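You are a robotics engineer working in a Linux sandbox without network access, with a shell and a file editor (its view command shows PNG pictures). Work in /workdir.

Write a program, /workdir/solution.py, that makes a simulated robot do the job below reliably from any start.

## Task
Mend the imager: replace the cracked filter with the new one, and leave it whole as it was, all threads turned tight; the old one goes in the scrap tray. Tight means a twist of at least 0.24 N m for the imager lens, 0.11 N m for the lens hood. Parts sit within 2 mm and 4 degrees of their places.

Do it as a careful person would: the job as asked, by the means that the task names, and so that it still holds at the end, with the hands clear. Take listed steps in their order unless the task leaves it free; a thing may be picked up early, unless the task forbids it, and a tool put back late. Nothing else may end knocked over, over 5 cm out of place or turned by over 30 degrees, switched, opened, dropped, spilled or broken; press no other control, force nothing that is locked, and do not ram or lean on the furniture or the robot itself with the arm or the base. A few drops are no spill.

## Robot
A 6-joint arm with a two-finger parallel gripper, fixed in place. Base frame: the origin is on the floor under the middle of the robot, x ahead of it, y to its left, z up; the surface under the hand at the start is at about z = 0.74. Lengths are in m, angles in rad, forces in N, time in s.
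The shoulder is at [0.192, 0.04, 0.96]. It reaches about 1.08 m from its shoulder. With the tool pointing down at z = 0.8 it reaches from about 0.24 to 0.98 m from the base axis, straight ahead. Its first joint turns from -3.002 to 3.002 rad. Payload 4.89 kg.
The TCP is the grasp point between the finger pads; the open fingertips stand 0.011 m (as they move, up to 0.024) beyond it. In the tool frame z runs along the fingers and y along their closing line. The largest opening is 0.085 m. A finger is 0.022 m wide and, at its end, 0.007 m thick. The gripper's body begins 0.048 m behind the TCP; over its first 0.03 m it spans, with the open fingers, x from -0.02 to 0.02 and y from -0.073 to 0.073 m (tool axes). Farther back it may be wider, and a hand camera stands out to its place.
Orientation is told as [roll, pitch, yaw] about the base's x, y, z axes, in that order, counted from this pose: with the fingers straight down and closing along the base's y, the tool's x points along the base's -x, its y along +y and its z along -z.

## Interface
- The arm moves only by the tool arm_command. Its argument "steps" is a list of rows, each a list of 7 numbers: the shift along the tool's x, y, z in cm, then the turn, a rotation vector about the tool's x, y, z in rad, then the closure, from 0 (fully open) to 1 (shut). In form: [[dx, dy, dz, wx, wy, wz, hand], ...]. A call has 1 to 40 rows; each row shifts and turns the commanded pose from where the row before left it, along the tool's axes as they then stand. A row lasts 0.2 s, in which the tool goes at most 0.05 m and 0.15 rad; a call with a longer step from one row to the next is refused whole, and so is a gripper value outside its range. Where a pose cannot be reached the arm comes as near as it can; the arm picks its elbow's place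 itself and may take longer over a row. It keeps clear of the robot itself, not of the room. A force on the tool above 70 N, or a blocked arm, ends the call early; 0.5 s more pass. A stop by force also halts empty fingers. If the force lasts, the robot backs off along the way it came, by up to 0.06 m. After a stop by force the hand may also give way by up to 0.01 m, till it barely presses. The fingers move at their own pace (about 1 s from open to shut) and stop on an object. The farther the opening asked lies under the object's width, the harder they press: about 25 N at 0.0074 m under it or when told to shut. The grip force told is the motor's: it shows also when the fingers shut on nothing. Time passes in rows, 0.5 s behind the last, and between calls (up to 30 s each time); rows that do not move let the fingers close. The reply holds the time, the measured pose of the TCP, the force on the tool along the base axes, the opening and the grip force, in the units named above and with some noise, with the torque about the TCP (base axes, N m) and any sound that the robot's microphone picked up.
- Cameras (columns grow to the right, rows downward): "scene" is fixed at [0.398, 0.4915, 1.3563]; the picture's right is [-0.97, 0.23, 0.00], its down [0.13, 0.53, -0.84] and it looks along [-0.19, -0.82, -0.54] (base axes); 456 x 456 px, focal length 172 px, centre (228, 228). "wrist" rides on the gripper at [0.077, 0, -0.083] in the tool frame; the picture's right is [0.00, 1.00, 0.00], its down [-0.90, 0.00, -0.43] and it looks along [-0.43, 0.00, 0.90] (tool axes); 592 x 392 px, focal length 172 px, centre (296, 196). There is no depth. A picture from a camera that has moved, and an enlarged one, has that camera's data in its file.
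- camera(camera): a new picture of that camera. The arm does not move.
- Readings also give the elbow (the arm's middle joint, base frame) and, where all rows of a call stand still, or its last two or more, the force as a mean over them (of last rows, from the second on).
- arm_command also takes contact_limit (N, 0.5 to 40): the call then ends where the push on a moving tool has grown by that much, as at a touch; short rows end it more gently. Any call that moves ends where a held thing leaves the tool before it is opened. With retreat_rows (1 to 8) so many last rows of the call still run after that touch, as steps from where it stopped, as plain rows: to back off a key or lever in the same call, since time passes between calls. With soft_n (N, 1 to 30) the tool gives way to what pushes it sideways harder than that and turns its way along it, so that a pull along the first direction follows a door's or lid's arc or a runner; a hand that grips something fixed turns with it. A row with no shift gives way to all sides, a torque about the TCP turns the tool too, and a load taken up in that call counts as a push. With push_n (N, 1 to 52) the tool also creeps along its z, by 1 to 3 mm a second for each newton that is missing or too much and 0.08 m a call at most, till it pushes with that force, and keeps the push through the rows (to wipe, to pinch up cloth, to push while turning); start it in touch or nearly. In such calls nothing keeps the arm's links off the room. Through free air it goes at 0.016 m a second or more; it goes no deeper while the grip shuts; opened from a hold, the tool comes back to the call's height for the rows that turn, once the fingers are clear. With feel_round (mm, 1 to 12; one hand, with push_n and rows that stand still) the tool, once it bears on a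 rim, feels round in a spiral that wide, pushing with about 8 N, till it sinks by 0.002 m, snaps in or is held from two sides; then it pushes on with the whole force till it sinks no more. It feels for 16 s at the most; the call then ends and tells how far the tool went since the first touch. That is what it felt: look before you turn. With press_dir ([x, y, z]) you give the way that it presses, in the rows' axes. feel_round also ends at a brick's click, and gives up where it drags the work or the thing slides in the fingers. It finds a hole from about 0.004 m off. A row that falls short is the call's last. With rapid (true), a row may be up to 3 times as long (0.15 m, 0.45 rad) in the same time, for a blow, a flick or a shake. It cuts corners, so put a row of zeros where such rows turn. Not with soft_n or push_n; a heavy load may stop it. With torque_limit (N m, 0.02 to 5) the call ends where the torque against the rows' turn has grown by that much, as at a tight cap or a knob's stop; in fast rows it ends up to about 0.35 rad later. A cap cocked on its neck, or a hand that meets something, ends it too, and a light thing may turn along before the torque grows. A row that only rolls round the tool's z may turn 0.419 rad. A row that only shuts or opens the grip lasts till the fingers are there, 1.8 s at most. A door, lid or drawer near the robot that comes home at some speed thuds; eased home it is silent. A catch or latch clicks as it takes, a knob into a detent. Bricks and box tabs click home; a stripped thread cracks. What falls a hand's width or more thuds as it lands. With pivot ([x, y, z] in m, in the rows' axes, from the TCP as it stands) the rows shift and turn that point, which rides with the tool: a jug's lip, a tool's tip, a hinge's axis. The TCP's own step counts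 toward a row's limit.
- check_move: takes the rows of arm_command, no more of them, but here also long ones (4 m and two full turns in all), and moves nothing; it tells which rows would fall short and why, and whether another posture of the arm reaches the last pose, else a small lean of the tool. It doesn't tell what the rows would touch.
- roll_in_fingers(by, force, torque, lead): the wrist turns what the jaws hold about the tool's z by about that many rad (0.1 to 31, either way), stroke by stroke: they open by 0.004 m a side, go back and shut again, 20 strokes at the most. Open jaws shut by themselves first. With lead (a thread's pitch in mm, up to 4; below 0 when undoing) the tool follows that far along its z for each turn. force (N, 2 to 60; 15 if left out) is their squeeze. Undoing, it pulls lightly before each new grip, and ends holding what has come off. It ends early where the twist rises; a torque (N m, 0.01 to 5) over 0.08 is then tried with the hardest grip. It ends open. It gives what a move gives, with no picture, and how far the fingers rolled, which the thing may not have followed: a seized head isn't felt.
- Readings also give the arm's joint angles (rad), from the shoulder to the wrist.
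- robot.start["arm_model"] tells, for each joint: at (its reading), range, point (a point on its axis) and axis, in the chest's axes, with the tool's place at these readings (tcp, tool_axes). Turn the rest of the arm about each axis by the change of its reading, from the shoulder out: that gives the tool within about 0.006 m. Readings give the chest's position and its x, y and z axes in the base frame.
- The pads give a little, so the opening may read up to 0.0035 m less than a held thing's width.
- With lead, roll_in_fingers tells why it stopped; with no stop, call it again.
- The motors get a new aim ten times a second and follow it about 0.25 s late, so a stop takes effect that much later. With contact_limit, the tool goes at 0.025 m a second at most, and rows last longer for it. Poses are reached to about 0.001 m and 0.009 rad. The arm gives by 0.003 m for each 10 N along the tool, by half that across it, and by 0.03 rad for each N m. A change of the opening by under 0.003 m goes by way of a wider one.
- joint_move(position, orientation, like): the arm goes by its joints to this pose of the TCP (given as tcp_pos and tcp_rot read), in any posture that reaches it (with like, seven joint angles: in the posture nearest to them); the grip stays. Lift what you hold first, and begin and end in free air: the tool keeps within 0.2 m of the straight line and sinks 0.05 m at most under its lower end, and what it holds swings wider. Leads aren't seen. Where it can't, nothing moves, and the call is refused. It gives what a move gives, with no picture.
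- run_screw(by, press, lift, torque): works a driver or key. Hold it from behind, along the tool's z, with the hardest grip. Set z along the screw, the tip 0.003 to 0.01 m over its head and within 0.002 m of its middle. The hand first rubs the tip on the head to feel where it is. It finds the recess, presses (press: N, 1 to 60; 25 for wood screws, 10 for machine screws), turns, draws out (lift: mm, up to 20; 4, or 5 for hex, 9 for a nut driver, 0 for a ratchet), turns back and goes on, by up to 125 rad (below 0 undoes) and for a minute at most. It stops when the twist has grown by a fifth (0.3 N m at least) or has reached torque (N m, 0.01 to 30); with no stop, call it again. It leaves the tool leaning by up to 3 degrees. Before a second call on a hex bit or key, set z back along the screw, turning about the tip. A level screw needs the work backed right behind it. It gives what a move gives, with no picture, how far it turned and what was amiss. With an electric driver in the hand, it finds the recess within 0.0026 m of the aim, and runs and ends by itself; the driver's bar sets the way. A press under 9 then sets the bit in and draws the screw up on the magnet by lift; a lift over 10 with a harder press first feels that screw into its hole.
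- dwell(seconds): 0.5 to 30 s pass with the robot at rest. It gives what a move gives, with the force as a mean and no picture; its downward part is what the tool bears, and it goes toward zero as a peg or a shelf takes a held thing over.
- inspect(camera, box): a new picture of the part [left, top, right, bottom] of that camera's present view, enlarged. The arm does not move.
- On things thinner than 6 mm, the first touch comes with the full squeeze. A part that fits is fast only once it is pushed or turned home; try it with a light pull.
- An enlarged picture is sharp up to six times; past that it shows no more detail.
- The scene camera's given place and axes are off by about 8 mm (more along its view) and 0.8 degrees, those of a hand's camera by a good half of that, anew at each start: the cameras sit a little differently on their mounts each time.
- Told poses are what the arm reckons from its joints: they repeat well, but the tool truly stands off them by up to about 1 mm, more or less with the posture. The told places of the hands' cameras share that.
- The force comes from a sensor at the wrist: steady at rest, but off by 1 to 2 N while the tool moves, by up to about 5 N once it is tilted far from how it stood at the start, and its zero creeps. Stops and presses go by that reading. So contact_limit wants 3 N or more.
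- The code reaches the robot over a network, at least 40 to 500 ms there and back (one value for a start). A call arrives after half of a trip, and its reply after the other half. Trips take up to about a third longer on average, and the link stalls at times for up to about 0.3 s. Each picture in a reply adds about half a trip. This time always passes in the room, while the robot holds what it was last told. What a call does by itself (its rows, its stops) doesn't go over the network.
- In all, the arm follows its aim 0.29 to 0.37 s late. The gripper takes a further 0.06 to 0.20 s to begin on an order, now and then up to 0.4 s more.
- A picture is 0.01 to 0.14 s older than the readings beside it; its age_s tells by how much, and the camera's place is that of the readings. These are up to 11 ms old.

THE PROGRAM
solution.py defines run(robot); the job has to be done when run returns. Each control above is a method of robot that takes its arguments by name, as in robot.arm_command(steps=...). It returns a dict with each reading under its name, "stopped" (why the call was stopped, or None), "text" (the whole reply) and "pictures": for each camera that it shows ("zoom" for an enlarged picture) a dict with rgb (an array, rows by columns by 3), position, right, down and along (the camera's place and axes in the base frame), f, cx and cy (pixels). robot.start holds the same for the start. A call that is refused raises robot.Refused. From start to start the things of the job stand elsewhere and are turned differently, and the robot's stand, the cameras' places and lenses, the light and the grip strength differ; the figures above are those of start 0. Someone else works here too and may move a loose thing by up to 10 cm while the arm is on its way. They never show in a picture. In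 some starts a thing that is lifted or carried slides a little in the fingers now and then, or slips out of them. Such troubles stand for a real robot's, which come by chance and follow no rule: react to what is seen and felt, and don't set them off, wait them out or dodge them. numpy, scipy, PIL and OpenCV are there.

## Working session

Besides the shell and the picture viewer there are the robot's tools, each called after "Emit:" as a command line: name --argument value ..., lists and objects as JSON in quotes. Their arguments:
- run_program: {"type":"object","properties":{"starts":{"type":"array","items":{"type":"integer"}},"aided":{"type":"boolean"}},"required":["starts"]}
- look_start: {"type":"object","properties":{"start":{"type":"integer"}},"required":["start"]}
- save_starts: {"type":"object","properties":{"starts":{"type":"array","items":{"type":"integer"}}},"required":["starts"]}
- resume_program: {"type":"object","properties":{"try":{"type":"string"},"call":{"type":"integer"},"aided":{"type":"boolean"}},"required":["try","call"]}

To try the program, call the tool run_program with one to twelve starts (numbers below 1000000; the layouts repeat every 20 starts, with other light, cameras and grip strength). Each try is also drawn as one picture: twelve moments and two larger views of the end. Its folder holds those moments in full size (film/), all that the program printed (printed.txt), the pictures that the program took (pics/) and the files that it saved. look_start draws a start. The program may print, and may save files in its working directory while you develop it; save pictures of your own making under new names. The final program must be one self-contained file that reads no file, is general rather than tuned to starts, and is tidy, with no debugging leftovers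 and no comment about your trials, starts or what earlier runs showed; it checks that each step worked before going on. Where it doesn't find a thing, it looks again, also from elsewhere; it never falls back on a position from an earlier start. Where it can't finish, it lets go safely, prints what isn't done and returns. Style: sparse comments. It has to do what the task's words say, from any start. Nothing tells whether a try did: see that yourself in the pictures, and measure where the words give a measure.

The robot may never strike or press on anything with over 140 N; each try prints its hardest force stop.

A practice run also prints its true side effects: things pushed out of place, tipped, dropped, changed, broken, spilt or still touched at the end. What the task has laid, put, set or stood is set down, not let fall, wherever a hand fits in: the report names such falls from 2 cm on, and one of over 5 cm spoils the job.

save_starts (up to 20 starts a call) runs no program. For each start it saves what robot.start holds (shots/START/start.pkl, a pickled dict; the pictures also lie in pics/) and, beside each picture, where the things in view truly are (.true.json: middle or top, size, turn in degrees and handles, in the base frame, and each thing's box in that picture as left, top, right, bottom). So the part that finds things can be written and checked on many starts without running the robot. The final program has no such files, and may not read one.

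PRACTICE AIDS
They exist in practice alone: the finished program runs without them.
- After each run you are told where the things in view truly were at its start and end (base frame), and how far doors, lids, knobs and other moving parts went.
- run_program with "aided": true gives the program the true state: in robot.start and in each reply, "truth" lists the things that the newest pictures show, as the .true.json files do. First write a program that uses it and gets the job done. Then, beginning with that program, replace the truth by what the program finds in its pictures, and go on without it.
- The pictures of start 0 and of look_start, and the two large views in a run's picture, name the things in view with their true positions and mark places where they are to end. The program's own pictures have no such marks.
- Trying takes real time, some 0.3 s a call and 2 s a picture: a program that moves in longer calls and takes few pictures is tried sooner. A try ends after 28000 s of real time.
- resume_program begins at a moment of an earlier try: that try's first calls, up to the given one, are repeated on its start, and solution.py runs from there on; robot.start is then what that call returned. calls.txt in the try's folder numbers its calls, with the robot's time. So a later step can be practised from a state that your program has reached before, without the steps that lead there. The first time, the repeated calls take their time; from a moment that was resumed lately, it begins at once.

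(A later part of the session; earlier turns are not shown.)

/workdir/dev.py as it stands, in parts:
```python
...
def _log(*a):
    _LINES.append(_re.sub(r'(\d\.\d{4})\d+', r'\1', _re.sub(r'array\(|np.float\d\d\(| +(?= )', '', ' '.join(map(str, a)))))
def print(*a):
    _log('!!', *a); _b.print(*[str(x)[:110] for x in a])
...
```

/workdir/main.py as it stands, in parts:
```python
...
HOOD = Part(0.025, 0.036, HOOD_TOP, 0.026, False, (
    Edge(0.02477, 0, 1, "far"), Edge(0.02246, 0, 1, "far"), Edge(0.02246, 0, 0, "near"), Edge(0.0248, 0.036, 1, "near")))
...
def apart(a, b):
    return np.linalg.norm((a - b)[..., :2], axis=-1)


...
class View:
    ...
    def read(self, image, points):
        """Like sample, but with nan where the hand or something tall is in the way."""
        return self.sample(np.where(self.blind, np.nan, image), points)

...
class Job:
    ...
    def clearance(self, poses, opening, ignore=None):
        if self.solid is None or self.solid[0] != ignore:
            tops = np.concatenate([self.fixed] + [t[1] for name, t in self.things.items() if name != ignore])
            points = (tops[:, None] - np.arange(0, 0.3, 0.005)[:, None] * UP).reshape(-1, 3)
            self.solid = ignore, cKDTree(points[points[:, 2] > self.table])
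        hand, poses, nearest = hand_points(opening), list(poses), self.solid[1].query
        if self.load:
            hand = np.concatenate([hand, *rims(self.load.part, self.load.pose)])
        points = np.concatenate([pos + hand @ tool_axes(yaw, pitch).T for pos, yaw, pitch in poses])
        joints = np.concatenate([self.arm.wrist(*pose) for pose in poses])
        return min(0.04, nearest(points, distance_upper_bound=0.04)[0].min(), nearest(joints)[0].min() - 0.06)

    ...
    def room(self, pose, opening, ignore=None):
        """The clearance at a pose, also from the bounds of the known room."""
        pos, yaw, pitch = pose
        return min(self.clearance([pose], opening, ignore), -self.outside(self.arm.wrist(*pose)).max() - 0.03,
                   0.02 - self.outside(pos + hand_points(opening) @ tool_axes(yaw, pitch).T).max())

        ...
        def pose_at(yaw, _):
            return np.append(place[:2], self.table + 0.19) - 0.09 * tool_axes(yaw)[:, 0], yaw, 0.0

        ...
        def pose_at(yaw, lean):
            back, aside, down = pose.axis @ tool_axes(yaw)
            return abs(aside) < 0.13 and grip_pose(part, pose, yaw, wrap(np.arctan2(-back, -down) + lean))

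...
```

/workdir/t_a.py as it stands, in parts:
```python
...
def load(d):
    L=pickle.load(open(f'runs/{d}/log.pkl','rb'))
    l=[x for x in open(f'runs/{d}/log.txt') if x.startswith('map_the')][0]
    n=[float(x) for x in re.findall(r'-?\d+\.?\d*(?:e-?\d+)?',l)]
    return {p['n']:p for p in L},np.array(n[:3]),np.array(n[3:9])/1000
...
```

```bash
cd /workdir && sed -n 820,1250p main.py
```

```text
        self.arm.open_to(part.opening)
        pos, yaw, pitch = pose_at(*self.best_angles(pose.top, pose_at, part.opening, np.arange(0, np.pi, 0.13), name))
        self.travel(pos + 0.05 * UP, yaw, pitch, contact_limit=8)

    def examine(self, name, top):
        """The pose of the part if it stands upright about there, with the hand over it; else None."""
        part, pose = PARTS[name], Pose(top, UP, 0.0)
        for _ in range(3):
            self.hover(name, pose)
            view, guess = self.close_up(pose.top, 0.05), pose.top
            pose = find_upright(view, part, guess, 0.02, 0.006)
            if pose.share < 0.6 or right_way([view], part, pose).axis[2] < 0 or mistaken([view], name, pose):
                return None
            if apart(pose.top, guess) < 0.005:
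                return pose
        return None

    def study(self, name, place):
        """The pose of the part if it lies about there, in whatever way; else None."""
        arm, part, views = self.arm, PARTS[name], []
        heights = self.table + np.linspace(0.19 if apart(place, self.imager) < MAPPED - 0.1 else LOOKOUT, LOOKOUT, 7)
        arm.open_to(0.085)
        for yaw in arm.yaws_round(place):
            stands = (arm.within(np.append(place[:2], z) + 0.04 * tool_axes(yaw)[:, 0], yaw) for z in heights)
            stand = next((stand for stand in stands if self.room(stand, 0.085) > 0.02), None)
            if stand:
                self.travel(*stand)
                views.append(self.close_up(place, 0.065))
        if len(views) < 2:
            return None
        pose = right_way(views, part, find_lying(views, part, place))
        if pose.share < 0.45 or mistaken(views, name, pose):
            return None
        return flipped(part, pose) if name == "old filter" and pose.axis[2] < 0 else pose

    def candidates(self, name, last):
        """Places to try for a part: round where it was, anywhere on the table, on the imager."""
        part = PARTS[name]
        for count, views in enumerate(self.looks(last)):
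            taken = [place for other, (place, _) in self.things.items() if other in PARTS]
            for spot in self.spots(part, views):
                if all(apart(spot, place) > 0.025 for place in taken):
                    yield spot
            if count == 0:
                yield self.imager + part.seat * UP

    def locate(self, name):
        """Finds the part and leaves the hand over it, ready to take it."""
        last = self.last_seen(name)
        pose = None if last is None else self.examine(name, last)
        if not pose:
            self.note(name)
            pose = next(filter(None, (self.study(name, place) for place in self.candidates(name, last))), None)
            if not pose:
                raise Trouble(f"the {name} is not to be seen")
            self.hover(name, pose)
        self.note_part(name, pose)
        return pose

    def locate_tray(self):
        for views in self.looks(self.last_seen("tray")):
            tray = find_tray(views, self.imager, self.table)
            if tray:
                self.note("tray", *tray)
                return tray
        raise Trouble("the scrap tray is not to be seen")

    def free_spot(self):
        """A place on the bare mat with room all round, if possible one not tried before."""
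        self.views = self.views or self.unmask(self.survey(self.imager)[0])
        grid = square(self.imager, 0.3, 0.004)
        colour = plan_view(self.views, grid)
        light = np.nan_to_num(np.log(colour + 5).mean(-1))
        bare = alike(colour, self.mat) & (ndimage.morphological_gradient(light, 3) < 0.1)
        for place, _ in self.things.values():
            bare &= apart(grid, place) > 0.03
        labels, _ = ndimage.label(bare)
        counts = np.bincount(labels[bare & (apart(grid, self.imager) < 0.13)], minlength=1)
        room = 0.004 * ndimage.distance_transform_edt(np.pad(bare & (labels == counts.argmax()), 1))[1:-1, 1:-1]
        score = np.minimum(room, 0.09) - 0.1 * apart(grid, self.imager) - 0.2 * (apart(grid, 0) - 0.8).clip(0)
        score -= sum(0.02 * (apart(grid, spot) < 0.05) for spot in self.tried)
        spots = peaks(grid, np.where(room > 0.04, score, -1), 0.04, -0.5, 1)
        if not spots:
            raise Trouble("there is no free place on the mat")
        self.tried += spots
        return spots[0]

    # Handling

    def check_grip(self):
        name, part, _ = self.load
        if abs(self.arm.width - 2 * part.radius + 0.001) > 0.004:
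            self.load = None
            raise Trouble(f"the {name} is not in the fingers")

    def see_load(self, least=0.45):
        """Measures how the load lies between the fingers; tells whether it showed well enough."""
        self.check_grip()
        arm, part = self.arm, self.load.part
        x, y, z = arm.axes.T
        usual = arm.pos + (FINGERTIP - part.grip_depth) * z
        tops = usual + lattice((x, -0.016, 0.016, 0.001), (z, -0.024, part.grip_depth - 0.002, 0.001))
        axes = [np.sin(tilt) * x - np.cos(tilt) * z for tilt in np.linspace(-0.48, 0.48, 13)]
        top, axis, share = find_rim(self.close_up(usual, 0.046), part, tops, axes, [x, y, z], [y])
        if share > least:
            self.hold(self.load.name, Pose(top, axis, share))
        return share > least

    def hold(self, name, pose):
        top, axis = np.array([pose.top - self.arm.pos, pose.axis]) @ self.arm.axes
        self.load = Load(name, PARTS[name], Pose(top, axis, pose.share))

    def roll(self, by, **options):
        """Turns the hood on its thread until something ends that; tells what."""
        for _ in range(3):
            self.arm.now = self.robot.roll_in_fingers(by=by, force=30, lead=float(np.sign(by) * THREAD_LEAD), **options)
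            if self.arm.now["stopped"]:
                return self.arm.now["stopped"]
        raise Trouble("the hood turns without end")

    def take(self, name, pose):
        arm, part = self.arm, PARTS[name]
        grip = grip_pose(part, pose, *arm.angles[:2])
        if arm.move(*grip, step=0.005, contact_limit=5):
            if arm.pos[2] - grip[0][2] > 0.55 * part.grip_depth:
                raise Trouble(f"the fingers met something on their way down to the {name}")
            arm.go(arm.pos + 0.001 * UP)
        if part is HOOD and apart(pose.top, self.imager) < 0.004 and "come off" not in self.roll(-24):
            raise Trouble("the hood does not come off")
        self.hold(name, pose)
        arm.open_to(2 * part.radius - 0.012)
        self.note(name)
        self.check_grip()
        self.lift(0.03)

    def cornered(self, name, pose):
        """Whether the part lies in the tray with no room for the fingers beside it."""
        part, middle = PARTS[name], self.last_seen("tray")
        room = self.clearance([grip_pose(part, pose, *self.arm.angles[:2])], part.opening, name)
        return middle is not None and 0.008 < apart(pose.top, middle) < 0.045 and room < 0.003

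    def slide(self, name, goal):
        """Draws the part along with the shut fingertips in its mouth."""
        arm, top = self.arm, self.last_seen(name)
        self.travel(top + (FINGERTIP + 0.03) * UP, arm.angles[0])
        arm.open_to(0)
        arm.feel(top + (FINGERTIP - 0.006) * UP, force=3)
        arm.move(np.append(goal[:2], arm.pos[2]), step=0.003, contact_limit=8)
        arm.go(arm.pos + 0.04 * UP)
        self.note_part(name, Pose(np.append(goal[:2], top[2]), UP, 0.0))
        self.locate_tray()

    def fetch(self, name):
        """Gets the part into the fingers with its top toward the hand; a fallen one is turned up grip by grip."""
        for _ in range(6):
            if not self.load:
                pose = self.locate(name)
                if self.cornered(name, pose):
                    self.slide(name, self.last_seen("tray"))
                    continue
                self.take(name, pose)
            if -self.load.pose.axis[2] > np.cos(0.44):
                return
            self.park()
        raise Trouble(f"the {name} cannot be gripped upright")

    def lift(self, height):
        self.arm.go(self.arm.pos + height * UP, step=0.005, contact_limit=12)

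    def carry_pose(self, base, yaw, lean):
        """The tool's pose that holds the load upright but for the lean, resting on base."""
        _, part, held = self.load
        pitch = wrap(np.arctan2(held.axis[0], -held.axis[2]) + lean)
        middle, axis = np.array([middle_of(part, held), held.axis]) @ tool_axes(yaw, pitch).T
        return base + sag(part, axis) * UP - middle, yaw, pitch

    def load_pose(self):
        top, axis, share = self.load.pose
        return Pose(self.arm.pos + self.arm.axes @ top, self.arm.axes @ axis, share)

    def overhang(self):
        """How far the fingertips reach past the foot of the load."""
        _, part, held = self.load
        corners = np.array([[-0.011, 0, FINGERTIP], [0.011, 0, FINGERTIP]])
        return max(0.0, ((held.top - corners) @ held.axis).max() - part.height)

    def lower(self, base, approach, leans):
        """Lowers the load until it or the fingers bear on something; gives how far over base they then are."""
        arm, (name, part, _) = self.arm, self.load
        angles = self.best_angles(base, partial(self.carry_pose, base + approach * UP), part.opening, leans)
        self.travel(*self.carry_pose(base + (approach + 0.03) * UP, *angles))
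        for gap in (0.012, 0.004):
            if not self.see_load():
                self.park()
                raise Trouble(f"the {name} did not show between the fingers, and is to be gripped anew")
            near = base + (approach + gap + self.overhang()) * UP
            if arm.move(*self.carry_pose(near, *angles), step=0.004, contact_limit=4):
                break
        else:
            if not arm.feel(*self.carry_pose(base - 0.007 * UP, *angles)):
                raise Trouble(f"the {name} met nothing to stand on")
        self.see_load(0.8)
        return arm.pos[2] - self.carry_pose(base, *angles)[0][2] - self.overhang()

    def let_go(self):
        name, part, _ = self.load
        self.note_part(name, self.load_pose())
        self.load = None
        self.arm.open_to(part.opening)

    def put_down(self, floor):
        if self.lower(floor, 0.003, LEANS) > 0.006:
            self.views = []
            raise Trouble(f"something is in the way of the {self.load.name}")
        self.let_go()
        self.arm.go(self.arm.pos + 0.04 * UP)

    def park(self):
        """Sets the load down on the mat by touch, as nearly upright as the arm can turn it."""
        arm, (name, part, _), spot = self.arm, self.load, self.free_spot()
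        angles = self.best_angles(spot, partial(self.carry_pose, spot + 0.004 * UP), part.opening, STABLE_LEANS)
        pos, yaw, pitch = self.carry_pose(spot, *angles)
        self.travel(pos + 0.04 * UP, yaw, pitch)
        touched = arm.feel(pos - 0.025 * UP)
        self.check_grip()
        if not touched or arm.pos[2] > pos[2] + 0.02:
            self.views = []
            raise Trouble(f"the {name} did not come down on the mat")
        self.let_go()
        arm.go(arm.pos + 0.05 * UP)

    def fit(self, rise, approach, tolerance):
        """Slides the load over the lens until it is within tolerance of its seat plus rise, and lets go."""
        name, part, _ = self.load
        top = self.imager + (part.seat + rise) * UP
        if self.lower(top - part.height * UP, approach, [0]) > tolerance:
            self.arm.command([np.zeros(6)] * 3, push_n=10, feel_round=4)
            self.see_load(0.8)
        if self.load_pose().top[2] > top[2] + tolerance + 0.003:
            self.lift(0.03)
            self.park()
            raise Trouble(f"the {name} did not go on, and is to be gripped anew")
        self.let_go()

    def tighten(self):
        """Screws the hood home, then twists it step by step, which tightens the lens as well."""
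        arm = self.arm
        grip = self.imager + (HOOD_TOP + FINGERTIP - HOOD.grip_depth) * UP
        arm.open_to(0.064)
        arm.go(grip + 0.002 * UP, pitch=0, contact_limit=8)
        self.roll(24, torque=0.15)
        arm.open_to(0.064)
        arm.go(grip, arm.heading(grip) + 1.0, 0)
        arm.command([np.zeros(6)] * 3)
        rest = arm.now["wrist_torque"][2]
        arm.open_to(2 * HOOD.radius - 0.012)
        for _ in range(150):
            arm.command([[0, 0, 0, 0, 0, 0.009], np.zeros(6), np.zeros(6)])
            if arm.now["wrist_torque"][2] - rest > TIGHT:
                return arm.open_to(0.064)
        raise Trouble("the hood does not get tight")

    # The steps of the job

    def map_the_bench(self):
        top = self.find_imager()
        views, partners = self.survey(top, pairs=True)
        self.measure_imager(top)
        for view in views + partners:
            view.adjust(self.mount)
        cloud = np.concatenate([stereo(a, b) for a, b in zip(views, partners)])
        cloud = cloud[(cloud[:, 2] > self.table + 0.03) & (apart(cloud, self.imager) > 0.06)]
        cloud = cloud[cKDTree(cloud).query_ball_point(cloud, 0.02, return_length=True) >= 5]
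        self.fixed = np.concatenate([cloud, fill_board(cloud, self.table), imager_tops(views, self.imager)])
        self.note_part("old filter", Pose(self.imager + FILTER_TOP * UP, UP, 1.0))
        self.note_part("hood", Pose(self.imager + HOOD_TOP * UP, UP, 1.0))
        self.views = self.unmask(views)
        self.mat = mat_colour(self.views, self.imager)
        tray = find_tray(self.views, self.imager, self.table)
        if tray:
            self.note("tray", *tray)
        for spot in self.spots(FILTER, self.views)[:1]:
            self.note_part("new filter", Pose(spot, UP, 0.0))

    def take_the_hood_off(self):
        spot = self.free_spot()
        self.fetch("hood")
        self.put_down(spot)

    def scrap_the_old_filter(self):
        floor, _ = self.locate_tray()
        self.fetch("old filter")
        self.put_down(floor)
        top = self.last_seen("old filter")
        pose = find_upright(self.close_up(top, 0.05), FILTER, top, 0.015, 0.009)
        middle, _ = self.locate_tray()
        if pose.share < 0.6 or apart(middle, pose.top) > 0.035 or pose.top[2] > middle[2] + FILTER.height + 0.006:
            raise Trouble("the old filter does not lie in the tray")

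    def seat_the_new_filter(self):
        top = self.imager + FILTER_TOP * UP
        self.fetch("new filter")
        self.fit(0, 0.008, 0.0015)
        self.arm.go(top + 0.04 * UP, pitch=0)
        pose = find_rim(self.close_up(top), FILTER, square(top, 0.004, 0.001), [UP], np.eye(3), [X, Y])
        if pose.share < 0.6 or np.linalg.norm(pose.top - top) > 0.002 or pose.axis[2] < np.cos(0.05):
            raise Trouble("the new filter is not seated")

    def screw_the_hood_on(self):
        top = self.imager + HOOD_TOP * UP
        self.fetch("hood")
        self.fit(0.0023, 0.021, 0.002)
        self.tighten()
        if self.touch_hood(top, 0.008) > top[2] + 0.0012:
            raise Trouble("the hood stands too high")

    def attempt(self, step, tries):
        """Tells whether the step worked."""
        for _ in range(tries):
            try:
                step()
                return True
            except (Trouble, self.robot.Refused) as trouble:
                print(f"Trouble while trying to {wording(step)}: {trouble}")
                self.recover()
        return False

    def recover(self):
        """Backs off upward, with the load if it is still held."""
        arm = self.arm
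        if self.choice:
            self.shunned.append(self.choice)
        arm.command([np.zeros(6)] * 3)
        if self.load:
            with suppress(Trouble):
                self.check_grip()
                return self.lift(0.03)
        if self.load and arm.now["contact_force"][2] < -6:
            self.let_go()
        if not self.load:
            arm.open_to(min(0.085, max(0.06, arm.width + 0.012)))
            arm.move(arm.pos + 0.04 * UP, step=0.01, contact_limit=12)


def wording(step):
    return step.__name__.replace("_", " ")


def run(robot):
    job = Job(robot)
    steps = [job.map_the_bench, job.take_the_hood_off, job.scrap_the_old_filter, job.seat_the_new_filter,
             job.screw_the_hood_on]
    while steps and job.attempt(steps[0], 5):
        steps.pop(0)
    if steps:
        print("Not done:", "; ".join(map(wording, steps)))
    if job.load:
        job.attempt(job.park, 3)
    with suppress(Trouble):
        job.arm.rise(job.table + LOOKOUT)
```

```bash
cd /workdir && cat dev.py && cat sl.py sm.py show.py && ls runs | tail -20
```

```text
# ---- development wrapper ----
import pickle as _pickle, builtins as _b, re as _re, time as _time
np.set_printoptions(precision=4, suppress=True, linewidth=200)
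_run, _LOG, _LINES = run, [], []
def _log(*a):
    _LINES.append(_re.sub(r'(\d\.\d{4})\d+', r'\1', _re.sub(r'array\(|np.float\d\d\(| +(?= )', '', ' '.join(map(str, a)))))
def print(*a):
    _log('!!', *a); _b.print(*[str(x)[:110] for x in a])
def _trace(cls, name, show):
    f = getattr(cls, name)
    def g(s, *a, **k):
        r = f(s, *a, **k); _log(name, *show(s, r, *a)); return r
    g.__name__ = name
    setattr(cls, name, g)
_trace(Job, 'see_load', lambda s, r, *a: (s.load.name, r, s.load.pose.top, s.load.pose.axis[0], s.arm.width))
_trace(Job, 'lower', lambda s, r, *a: (r, s.arm.angles))
_trace(Job, 'best_angles', lambda s, r, *a: (a[0], np.array(r)))
_trace(Job, 'free_spot', lambda s, r, *a: (r,))
_trace(Job, 'spots', lambda s, r, *a: (np.array(r).round(3).tolist(),))
_trace(Job, 'touch_hood', lambda s, r, *a: (r, r - a[0][2]))
_trace(Job, 'locate_tray', lambda s, r, *a: (r[0],))
_trace(Job, 'map_the_bench', lambda s, r, *a: (s.imager, s.mount * 1000, {k: v[0] for k, v in s.things.items()}))
_trace(Job, 'study', lambda s, r, *a: (a[0], a[1], r))
_trace(Job, 'take', lambda s, r, *a: (a[0], s.load.pose.axis, s.arm.angles, s.arm.width, 'grip', s.arm.now['grasp_force']))
_trace(Job, 'slide', lambda s, r, *a: a)
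_trace(Job, 'park', lambda s, r, *a: (s.arm.angles,))
_find_lying = find_lying
def find_lying(views, part, place):
    r = _find_lying(views, part, place); _log('lying', 'F' if part.red else 'H', place, middle_of(part, r), r.axis, round(np.degrees(np.arccos(r.axis[2]))), round(r.share, 2)); return r
_trace(Arm, 'swing', lambda s, r, *a: (s.pos,))
_find_rim, _cracked = find_rim, cracked
def find_rim(view, part, *a):
    r = _find_rim(view, part, *a); _log('rim', 'F' if part.red else 'H', r.top, r.axis, round(r.share, 2)); return r
def cracked(*a):
    r = _cracked(*a); _log('cracked', r); return r
class _Spy:
    def __init__(s, robot):
        s.r, s.start, s.Refused, s.n, s.last, s.T = robot, robot.start, robot.Refused, 0, robot.start, {}
    def __getattr__(s, name):
        def call(**kw):
            r = getattr(s.r, name)(**kw); s.n += 1
            if 'tcp_pos' in r: s.last = r
            if r.get('stopped'): _log(f"  [{s.n}] t={r.get('t')} {name} stopped: {r['stopped'][:70]} F={r.get('contact_force')} p={r.get('tcp_pos')} w={r.get('gripper_width')}")
            for l in r.get('text', '').split('\n'):
                if l.startswith(('sound', 'heard', 'fingers rolled')) or 'thud' in l or 'crack' in l.split(':')[0] or 'short' in l: _log(f'  [{s.n}]', l[:150])
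            if name == 'arm_command' and len(kw['steps']) == 3 and kw['steps'][0][5] and not any(kw['steps'][0][:5]) and not any(kw['steps'][1][:6]):
                if _LINES[-1].startswith('twist'): _LINES[-1] += f" {r['wrist_torque'][2]}"
                else: _log('twist', r['wrist_torque'][2])
            for k, p in (r.get('pictures') or {}).items():
                _LOG.append(dict(p, n=s.n, kind=k, tcp=s.last['tcp_pos'], rot=s.last['tcp_rot'], w=s.last['gripper_width'], truth=r.get('truth')))
                out = ''
                for t in r.get('truth') or []:
                    if t['name'] in ('lens hood', 'cracked filter', 'new filter', 'scrap tray', 'imager lens'):
                        v = (t['centre'], t['tilt'])
                        if s.T.get(t['name']) != v: out += f" {t['name']} {t['centre']} tilt {t['tilt']};"
                        s.T[t['name']] = v
                _log(f"  [{s.n}] {k} t={s.last['t']}{out}")
            return r
        return call
def run(robot):
    spy = _Spy(robot)
    try:
        _run(spy)
    finally:
        _pickle.dump(_LOG, open('log.pkl', 'wb'))
        open('log.txt', 'w').write('\n'.join(_LINES) + '\n')
import sys,re
# the story of a try: drops, troubles, studies, takes, truth changes
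for d in sys.argv[1:]:
    print('==',d); last=None
    for l in open('runs/'+d+'/log.txt').read().split('\n'):
        if l.startswith(('DROP','slide','!!','lying','take','park','spots','twist')) or 'tilt' in l and 'see_load' not in l or (l.startswith('study') and l.endswith('None')):
            l=re.sub(r'(\d\.\d{3})\d+',r'\1',l).replace('Trouble while trying to ','').strip()
            if l.startswith('twist'): l=l[:6]+l[-6:]
            if l!=last: print(l[:150])
            last=l
import sys,re,numpy as np
def nums(l): return [float(x) for x in re.findall(r'(?<![a-z\d])-?\d+\.?\d*(?:e-?\d+)?',l)]
for d in sys.argv[1:]:
    out=[];share=0
    for l in open(d+'/log.txt').read().split('\n'):
        n=nums(l)
        if l.startswith('rim'): share=n[-1]
        elif l.startswith('see_load'): out.append(f"{l.split()[1][0]}({n[0]*1e3:.0f},{n[2]*1e3:.0f},{np.degrees(n[3]):.0f}°,{share*100:.0f})")
        elif l.startswith('lower'): out.append(f"low{n[0]*1e3:.1f}|")
        elif l.startswith('best_angles') and n[-1]: out.append(f"lean{n[-1]}")
        elif l.startswith('twist'): out.append(f"tw{len(n)}:{n[-1]}")
        elif l.startswith('touch_hood') and out: out.append(f"over{n[-1]*1e3:.1f}")
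        elif l.startswith('!!'): out.append('!!'+l.split(':',1)[1][:45])
        elif 'sank' in l or 'feel' in l or 'felt' in l: out.append('FEEL')
        elif 'thud' in l or 'sound' in l: out.append('SND')
    print(d.split('start')[1],' '.join(out))
import pickle,numpy as np,cv2,sys
ims=[]
for a in sys.argv[1:]:
    d,ns=a.split(':'); L=pickle.load(open(f'runs/{d}/log.pkl','rb')); ns=[int(x) for x in ns.split(',')]
    for p in L:
        if p['n'] in ns:
            im=np.asarray(p['rgb']).astype(np.float32); im=(255*(im/255)**0.7).astype(np.uint8)
            im=cv2.resize(im,(444,294),interpolation=cv2.INTER_AREA); cv2.putText(im,d.split('start')[1]+':'+str(p['n']),(5,20),0,0.6,(0,255,0),2); ims.append(im)
while len(ims)%3: ims.append(ims[0]*0)
cv2.imwrite('v/a.png',np.vstack([np.hstack(ims[i:i+3]) for i in range(0,len(ims),3)])[...,::-1])
019_start115
019_start116
019_start118
020_start200
020_start201
020_start202
020_start205
021_start0
022_start205
022_start206
022_start207
022_start208
022_start211
022_start212
023_start212
023_start213
023_start214
023_start215
023_start216
023_start219
```

```bash
cd /workdir && python sl.py 023_start216 | head -120; grep -n "best_angles" runs/023_start215/log.txt | head -20
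```

```text
== 023_start216
[2] scene t=1.1 new filter [0.411, 0.533, 0.747] tilt 0; imager lens [0.444, 0.685, 0.832] tilt 0; lens hood [0.444, 0.685, 0.864] tilt 0;
[6] wrist t=6.8 cracked filter [0.444, 0.685, 0.861] tilt 0;
[20] wrist t=29.2 scrap tray [0.434, 0.86, 0.753] tilt 0;
spots [[0.411, 0.535, 0.754]]
take hood [ 0. 0.004 -1. ] [3.555 0. 0.004 ] 0.049 grip 35.3
DROP hood 0.115 0.56
!! take the hood off: the hood is not in the fingers
[74] wrist t=231.0 lens hood [0.347, 0.572, 0.758] tilt 0;
spots [[0.351, 0.58, 0.776], [0.237, 0.412, 0.776], [0.369, 0.616, 0.776], [0.333, 0.544, 0.776]]
lying H [0.350 0.580 0.776] [0.346 0.572 0.758] [0. 0. 1.] 0 0.75
!! take the hood off: the hood is not in the fingers
[101] wrist t=288.0 lens hood [0.322, 0.65, 0.758] tilt 0;
spots [[0.324, 0.652, 0.776], [0.237, 0.4, 0.776], [0.351, 0.682, 0.776], [0.246, 0.439, 0.776]]
lying H [0.323 0.652 0.776] [0.321 0.650 0.758] [0. 0. 1.] 0 0.75
take hood [ 0.001 -0.001 -1. ] [ 2.644 -0.004 0.009] 0.049 grip 35.7
[127] zoom t=343.3 lens hood [0.504, 0.561, 0.792] tilt 0;
[129] zoom t=346.3 lens hood [0.505, 0.561, 0.773] tilt 0;
[132] zoom t=350.7 lens hood [0.505, 0.561, 0.758] tilt 0;
take old filter [-0.004 0.004 -1. ] [ 3.136 -0.003 0.003] 0.040 grip 36.1
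DROP old filter 0.097 0.66
!! scrap the old filter: the old filter is not in the fingers
[156] wrist t=397.9 cracked filter [0.542, 0.758, 0.747] tilt 180;
spots [[0.543, 0.757, 0.754], [0.411, 0.535, 0.754]]
lying F [0.542 0.757 0.754] [0.541 0.758 0.748] [0. 0. 1.] 0 0.92
take old filter [-0.003 -0.002 -1. ] [-0.038 -0.003 -0.004] 0.039 grip 35.4
DROP old filter 0.039 0.08
!! scrap the old filter: the old filter is not in the fingers
[194] wrist t=481.8 cracked filter [0.509, 0.723, 0.747] tilt 180; scrap tray [0.432, 0.892, 0.753] tilt 0;
spots [[0.507, 0.724, 0.754], [0.411, 0.535, 0.754]]
lying F [0.506 0.724 0.754] [0.509 0.722 0.748] [0.355 0.143 0.923] 23 0.87
take old filter [ 0.253 0.007 -0.967] [ 3.555 -0.134 0.009 ] 0.038 grip 34.4
[227] zoom t=552.8 cracked filter [0.432, 0.896, 0.781] tilt 157;
[229] zoom t=555.0 cracked filter [0.431, 0.894, 0.778] tilt 162;
!! scrap the old filter: the old filter met nothing to stand on
[237] wrist t=570.2 cracked filter [0.405, 0.761, 0.912] tilt 174; scrap tray [0.431, 0.892, 0.753] tilt 0;
[241] zoom t=579.4 cracked filter [0.431, 0.896, 0.791] tilt 172;
[243] zoom t=582.3 cracked filter [0.431, 0.892, 0.77] tilt 174;
[246] zoom t=586.9 cracked filter [0.43, 0.892, 0.753] tilt 174;
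[249] zoom t=590.4 cracked filter [0.43, 0.891, 0.751] tilt 180;
take new filter [ 0. -0.004 -1. ] [-0.27 0.002 0.007] 0.039 grip 35.3
DROP new filter 0.085 0.57
!! seat the new filter: the new filter is not in the fingers
[272] wrist t=639.0 new filter [0.321, 0.636, 0.747] tilt 180;
spots [[0.321, 0.637, 0.754], [0.429, 0.892, 0.754]]
lying F [0.320 0.637 0.754] [0.321 0.636 0.747] [0. 0. 1.] 0 0.92
take new filter [-0.805 0.007 0.593 ] [-1.417 0.934 0.002] 0.038 grip 33.2
!! seat the new filter: the new filter is not in the fingers
[306] wrist t=713.7 new filter [0.363, 0.56, 0.747] tilt 0;
spots [[0.363, 0.562, 0.754], [0.429, 0.892, 0.754]]
lying F [0.362 0.562 0.754] [0.362 0.560 0.748] [0. 0. 1.] 0 0.92
take new filter [ 0.002 0. -1. ] [-1.536 0.002 0. ] 0.038 grip 33.9
DROP new filter 0.083 0.88
!! seat the new filter: the new filter is not in the fingers
[340] wrist t=786.3 new filter [0.322, 0.616, 0.747] tilt 180;
spots [[0.324, 0.616, 0.754], [0.432, 0.892, 0.754]]
lying F [0.323 0.616 0.754] [0.321 0.616 0.748] [0. 0. 1.] 0 0.92
take new filter [-0.805 -0.002 0.592] [-1.431 0.937 -0.01 ] 0.039 grip 36.0
park [-1.388 -0.63 -0.002]
[375] zoom t=860.3 new filter [0.323, 0.511, 0.76] tilt 90;
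spots [[0.324, 0.514, 0.754]]
lying F [0.323 0.514 0.754] [0.323 0.511 0.760] [-0.176 0.984 0.012] 89 0.82
take new filter [-0.606 -0.000 -0.795] [-1.396 0.937 0.006] 0.039 grip 35.6
park [-0.313 -0.655 0.001]
[405] zoom t=930.9 new filter [0.42, 0.509, 0.747] tilt 0;
take new filter [ 0. 0. -1.] [-0.012 0. 0. ] 0.040 grip 35.8
[411] zoom t=943.9 new filter [0.444, 0.685, 0.9] tilt 0;
[413] zoom t=946.5 new filter [0.444, 0.685, 0.881] tilt 0;
[416] zoom t=951.4 new filter [0.444, 0.685, 0.861] tilt 0;
take hood [ 0.002 -0.002 -1. ] [-0.339 -0.004 0.004] 0.049 grip 35.9
DROP hood 0.108 0.62
!! screw the hood on: the hood is not in the fingers
[439] wrist t=995.4 lens hood [0.449, 0.595, 0.758] tilt 0;
spots [[0.45, 0.598, 0.776], [0.24, 0.415, 0.776], [0.24, 0.373, 0.776], [0.234, 0.253, 0.776]]
lying H [0.449 0.598 0.776] [0.449 0.596 0.755] [0. 0. 1.] 0 0.74
take hood [-0.005 -0.004 -1. ] [-0.845 -0.005 0.009] 0.049 grip 36.0
[464] zoom t=1049.0 lens hood [0.445, 0.685, 0.919] tilt 0;
[466] zoom t=1052.0 lens hood [0.444, 0.685, 0.899] tilt 1;
[469] zoom t=1058.2 lens hood [0.444, 0.685, 0.866] tilt 0;
twist 2 0.48
39:best_angles [0.3942 0.6353 0.8821] [1.6489 0. ]
60:best_angles [0.4252 0.5163 0.7767] [1.9418 0. ]
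62:best_angles [0.4462 0.4873 0.7401] [2.1836 0. ]
74:best_angles [0.3842 0.8103 0.7441] [2.8362 0. ]
77:best_angles [0.3942 0.6353 0.8681] [2.9989 0.13 ]
85:best_angles [0.3842 0.8113 0.7441] [-0.4632 0. ]
```

```bash
cd /workdir && python - <<'E'
import json,glob
f=sorted(glob.glob('shots/0/pics/*scene*.true.json'))[0]
d=json.load(open(f))
print(json.dumps(d)[:3000])
E
for d in runs/023_* runs/022_*; do echo $d; grep "best_angles" $d/log.txt | grep -E "0\.8(6|8)[0-9]*\]" ; done
```

```text
{"time_s": 0.0, "things": [{"name": "new filter", "centre": [0.237, -0.527, 0.747], "size": [0.04, 0.04, 0.014], "yaw": 93.0, "tilt": 0, "foot_top_z": [0.74, 0.754]}, {"name": "lamp ring", "centre": [0.485, -0.544, 0.803], "size": [0.058, 0.058, 0.01], "yaw": 180.0, "tilt": 0, "foot_top_z": [0.798, 0.808]}, {"name": "imager lens", "centre": [0.485, -0.544, 0.832], "size": [0.041, 0.041, 0.056], "yaw": 180.0, "tilt": 0, "foot_top_z": [0.804, 0.86], "box": [175, 214, 182, 219]}, {"name": "lens hood", "centre": [0.485, -0.544, 0.864], "size": [0.05, 0.05, 0.036], "yaw": 180.0, "tilt": 0, "foot_top_z": [0.846, 0.882], "box": [173, 206, 182, 215]}, {"name": "scrap tray inside", "top": [0.66, -0.534, 0.744], "size": [0.1, 0.08], "yaw": 0.0}, {"name": "brown mailer left inner wall", "centre": [0.093, -0.488, 0.741], "handles": [[0.111, -0.488, 0.741]], "moves": "turns", "axis": [0.0, -1.0, 0.0], "pivot": [0.068, -0.488, 0.741], "now": 0.0, "shut_open": [90.0, 0.0], "box": [233, 219, 243, 227]}, {"name": "loan battery", "centre": [0.183, -0.614, 0.753], "size": [0.07, 0.04, 0.026], "yaw": -92.0, "tilt": 0, "foot_top_z": [0.74, 0.766], "box": [219, 211, 225, 219]}, {"name": "brown mailer left wall top", "centre": [0.065, -0.488, 0.741], "moves": "turns", "axis": [0.0, -1.0, 0.0], "pivot": [0.063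, -0.488, 0.741], "now": -0.0, "shut_open": [90.0, 0.0]}, {"name": "brown mailer left outer wall", "centre": [0.037, -0.488, 0.741], "moves": "turns", "axis": [0.0, -1.0, 0.0], "pivot": [0.011, -0.488, 0.741], "now": -0.0, "shut_open": [90.0, 0.0]}]}
runs/023_start212
best_angles [0.4952 0.6338 0.8813] [1.5439 0. ]
best_angles [0.4952 0.6338 0.8673] [1.8439 0. ]
runs/023_start213
runs/023_start214
best_angles [0.3948 0.6344 0.8822] [-0.0027 0. ]
best_angles [0.3948 0.6344 0.8682] [2.9973 0.13 ]
runs/023_start215
best_angles [0.3942 0.6353 0.8821] [1.6489 0. ]
best_angles [0.3942 0.6353 0.8681] [2.9989 0.13 ]
runs/023_start216
best_angles [0.4436 0.6852 0.8821] [1.6389 0. ]
best_angles [0.4436 0.6852 0.8681] [3.1389 0. ]
runs/023_start219
best_angles [0.4434 0.6345 0.8823] [1.5956 0. ]
best_angles [0.4434 0.6345 0.8683] [-0.6544 0.13 ]
runs/022_start205
best_angles [0.4948 0.5849 0.8822] [1.4963 0. ]
best_angles [0.4948 0.5849 0.8682] [2.6963 0. ]
runs/022_start206
best_angles [0.3941 0.5847 0.8813] [1.4512 0. ]
best_angles [0.3941 0.5847 0.8673] [0.1012 0. ]
runs/022_start207
best_angles [0.3944 0.6349 0.8814] [1.6483 0. ]
runs/022_start208
best_angles [0.4433 0.5848 0.8819] [1.698 0. ]
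best_angles [0.4433 0.5848 0.8679] [2.448 0. ]
runs/022_start211
best_angles [0.3945 0.7341 0.8815] [0.0765 0. ]
runs/022_start212
best_angles [0.4951 0.6338 0.8814] [1.6939 0. ]
best_angles [0.4951 0.6338 0.8674] [-0.7061 0. ]
```

```bash
cd /workdir && cp main.py main_v3.py && python - <<'E'
s=open('main.py').read()
a='''            tops = np.concatenate([self.fixed] + [t[1] for name, t in self.things.items() if name != ignore])
'''
b='''            tops = np.concatenate([self.fixed] + [t[1] for name, t in self.things.items() if name != ignore])
            if ignore == "stack":
                tops = tops[apart(tops, self.imager) > HOOD.radius + 0.003]
'''
assert s.count(a)==1; s=s.replace(a,b)
a='''        """The clearance at a pose, also from the bounds of the known room."""
        pos, yaw, pitch = pose
'''
b='''        """The clearance at a pose, also from the bounds of the known room, but not from a stack being worked on."""
        pos, yaw, pitch = pose
        ignore = "stack" if apart(pos, self.imager) < 0.018 else ignore
'''
assert s.count(a)==1; s=s.replace(a,b)
open('main.py','w').write(s)
E
cat >> dev.py <<'E'
_room = Job.best_angles
def _ba(s, place, pose_at, opening, leans, ignore=None):
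    r = _room(s, place, pose_at, opening, leans, ignore); _log('  room', round(s.room(pose_at(*r), opening, ignore), 4)); return r
Job.best_angles = _ba
E
cat main.py dev.py > solution.py; python -m pyflakes main.py; awk 'length>120{print FILENAME": "FNR": "length}' main.py
```

```text
main.py: 44: 121
main.py: 274: 122
main.py: 282: 122
python3.13: No module named pyflakes
```

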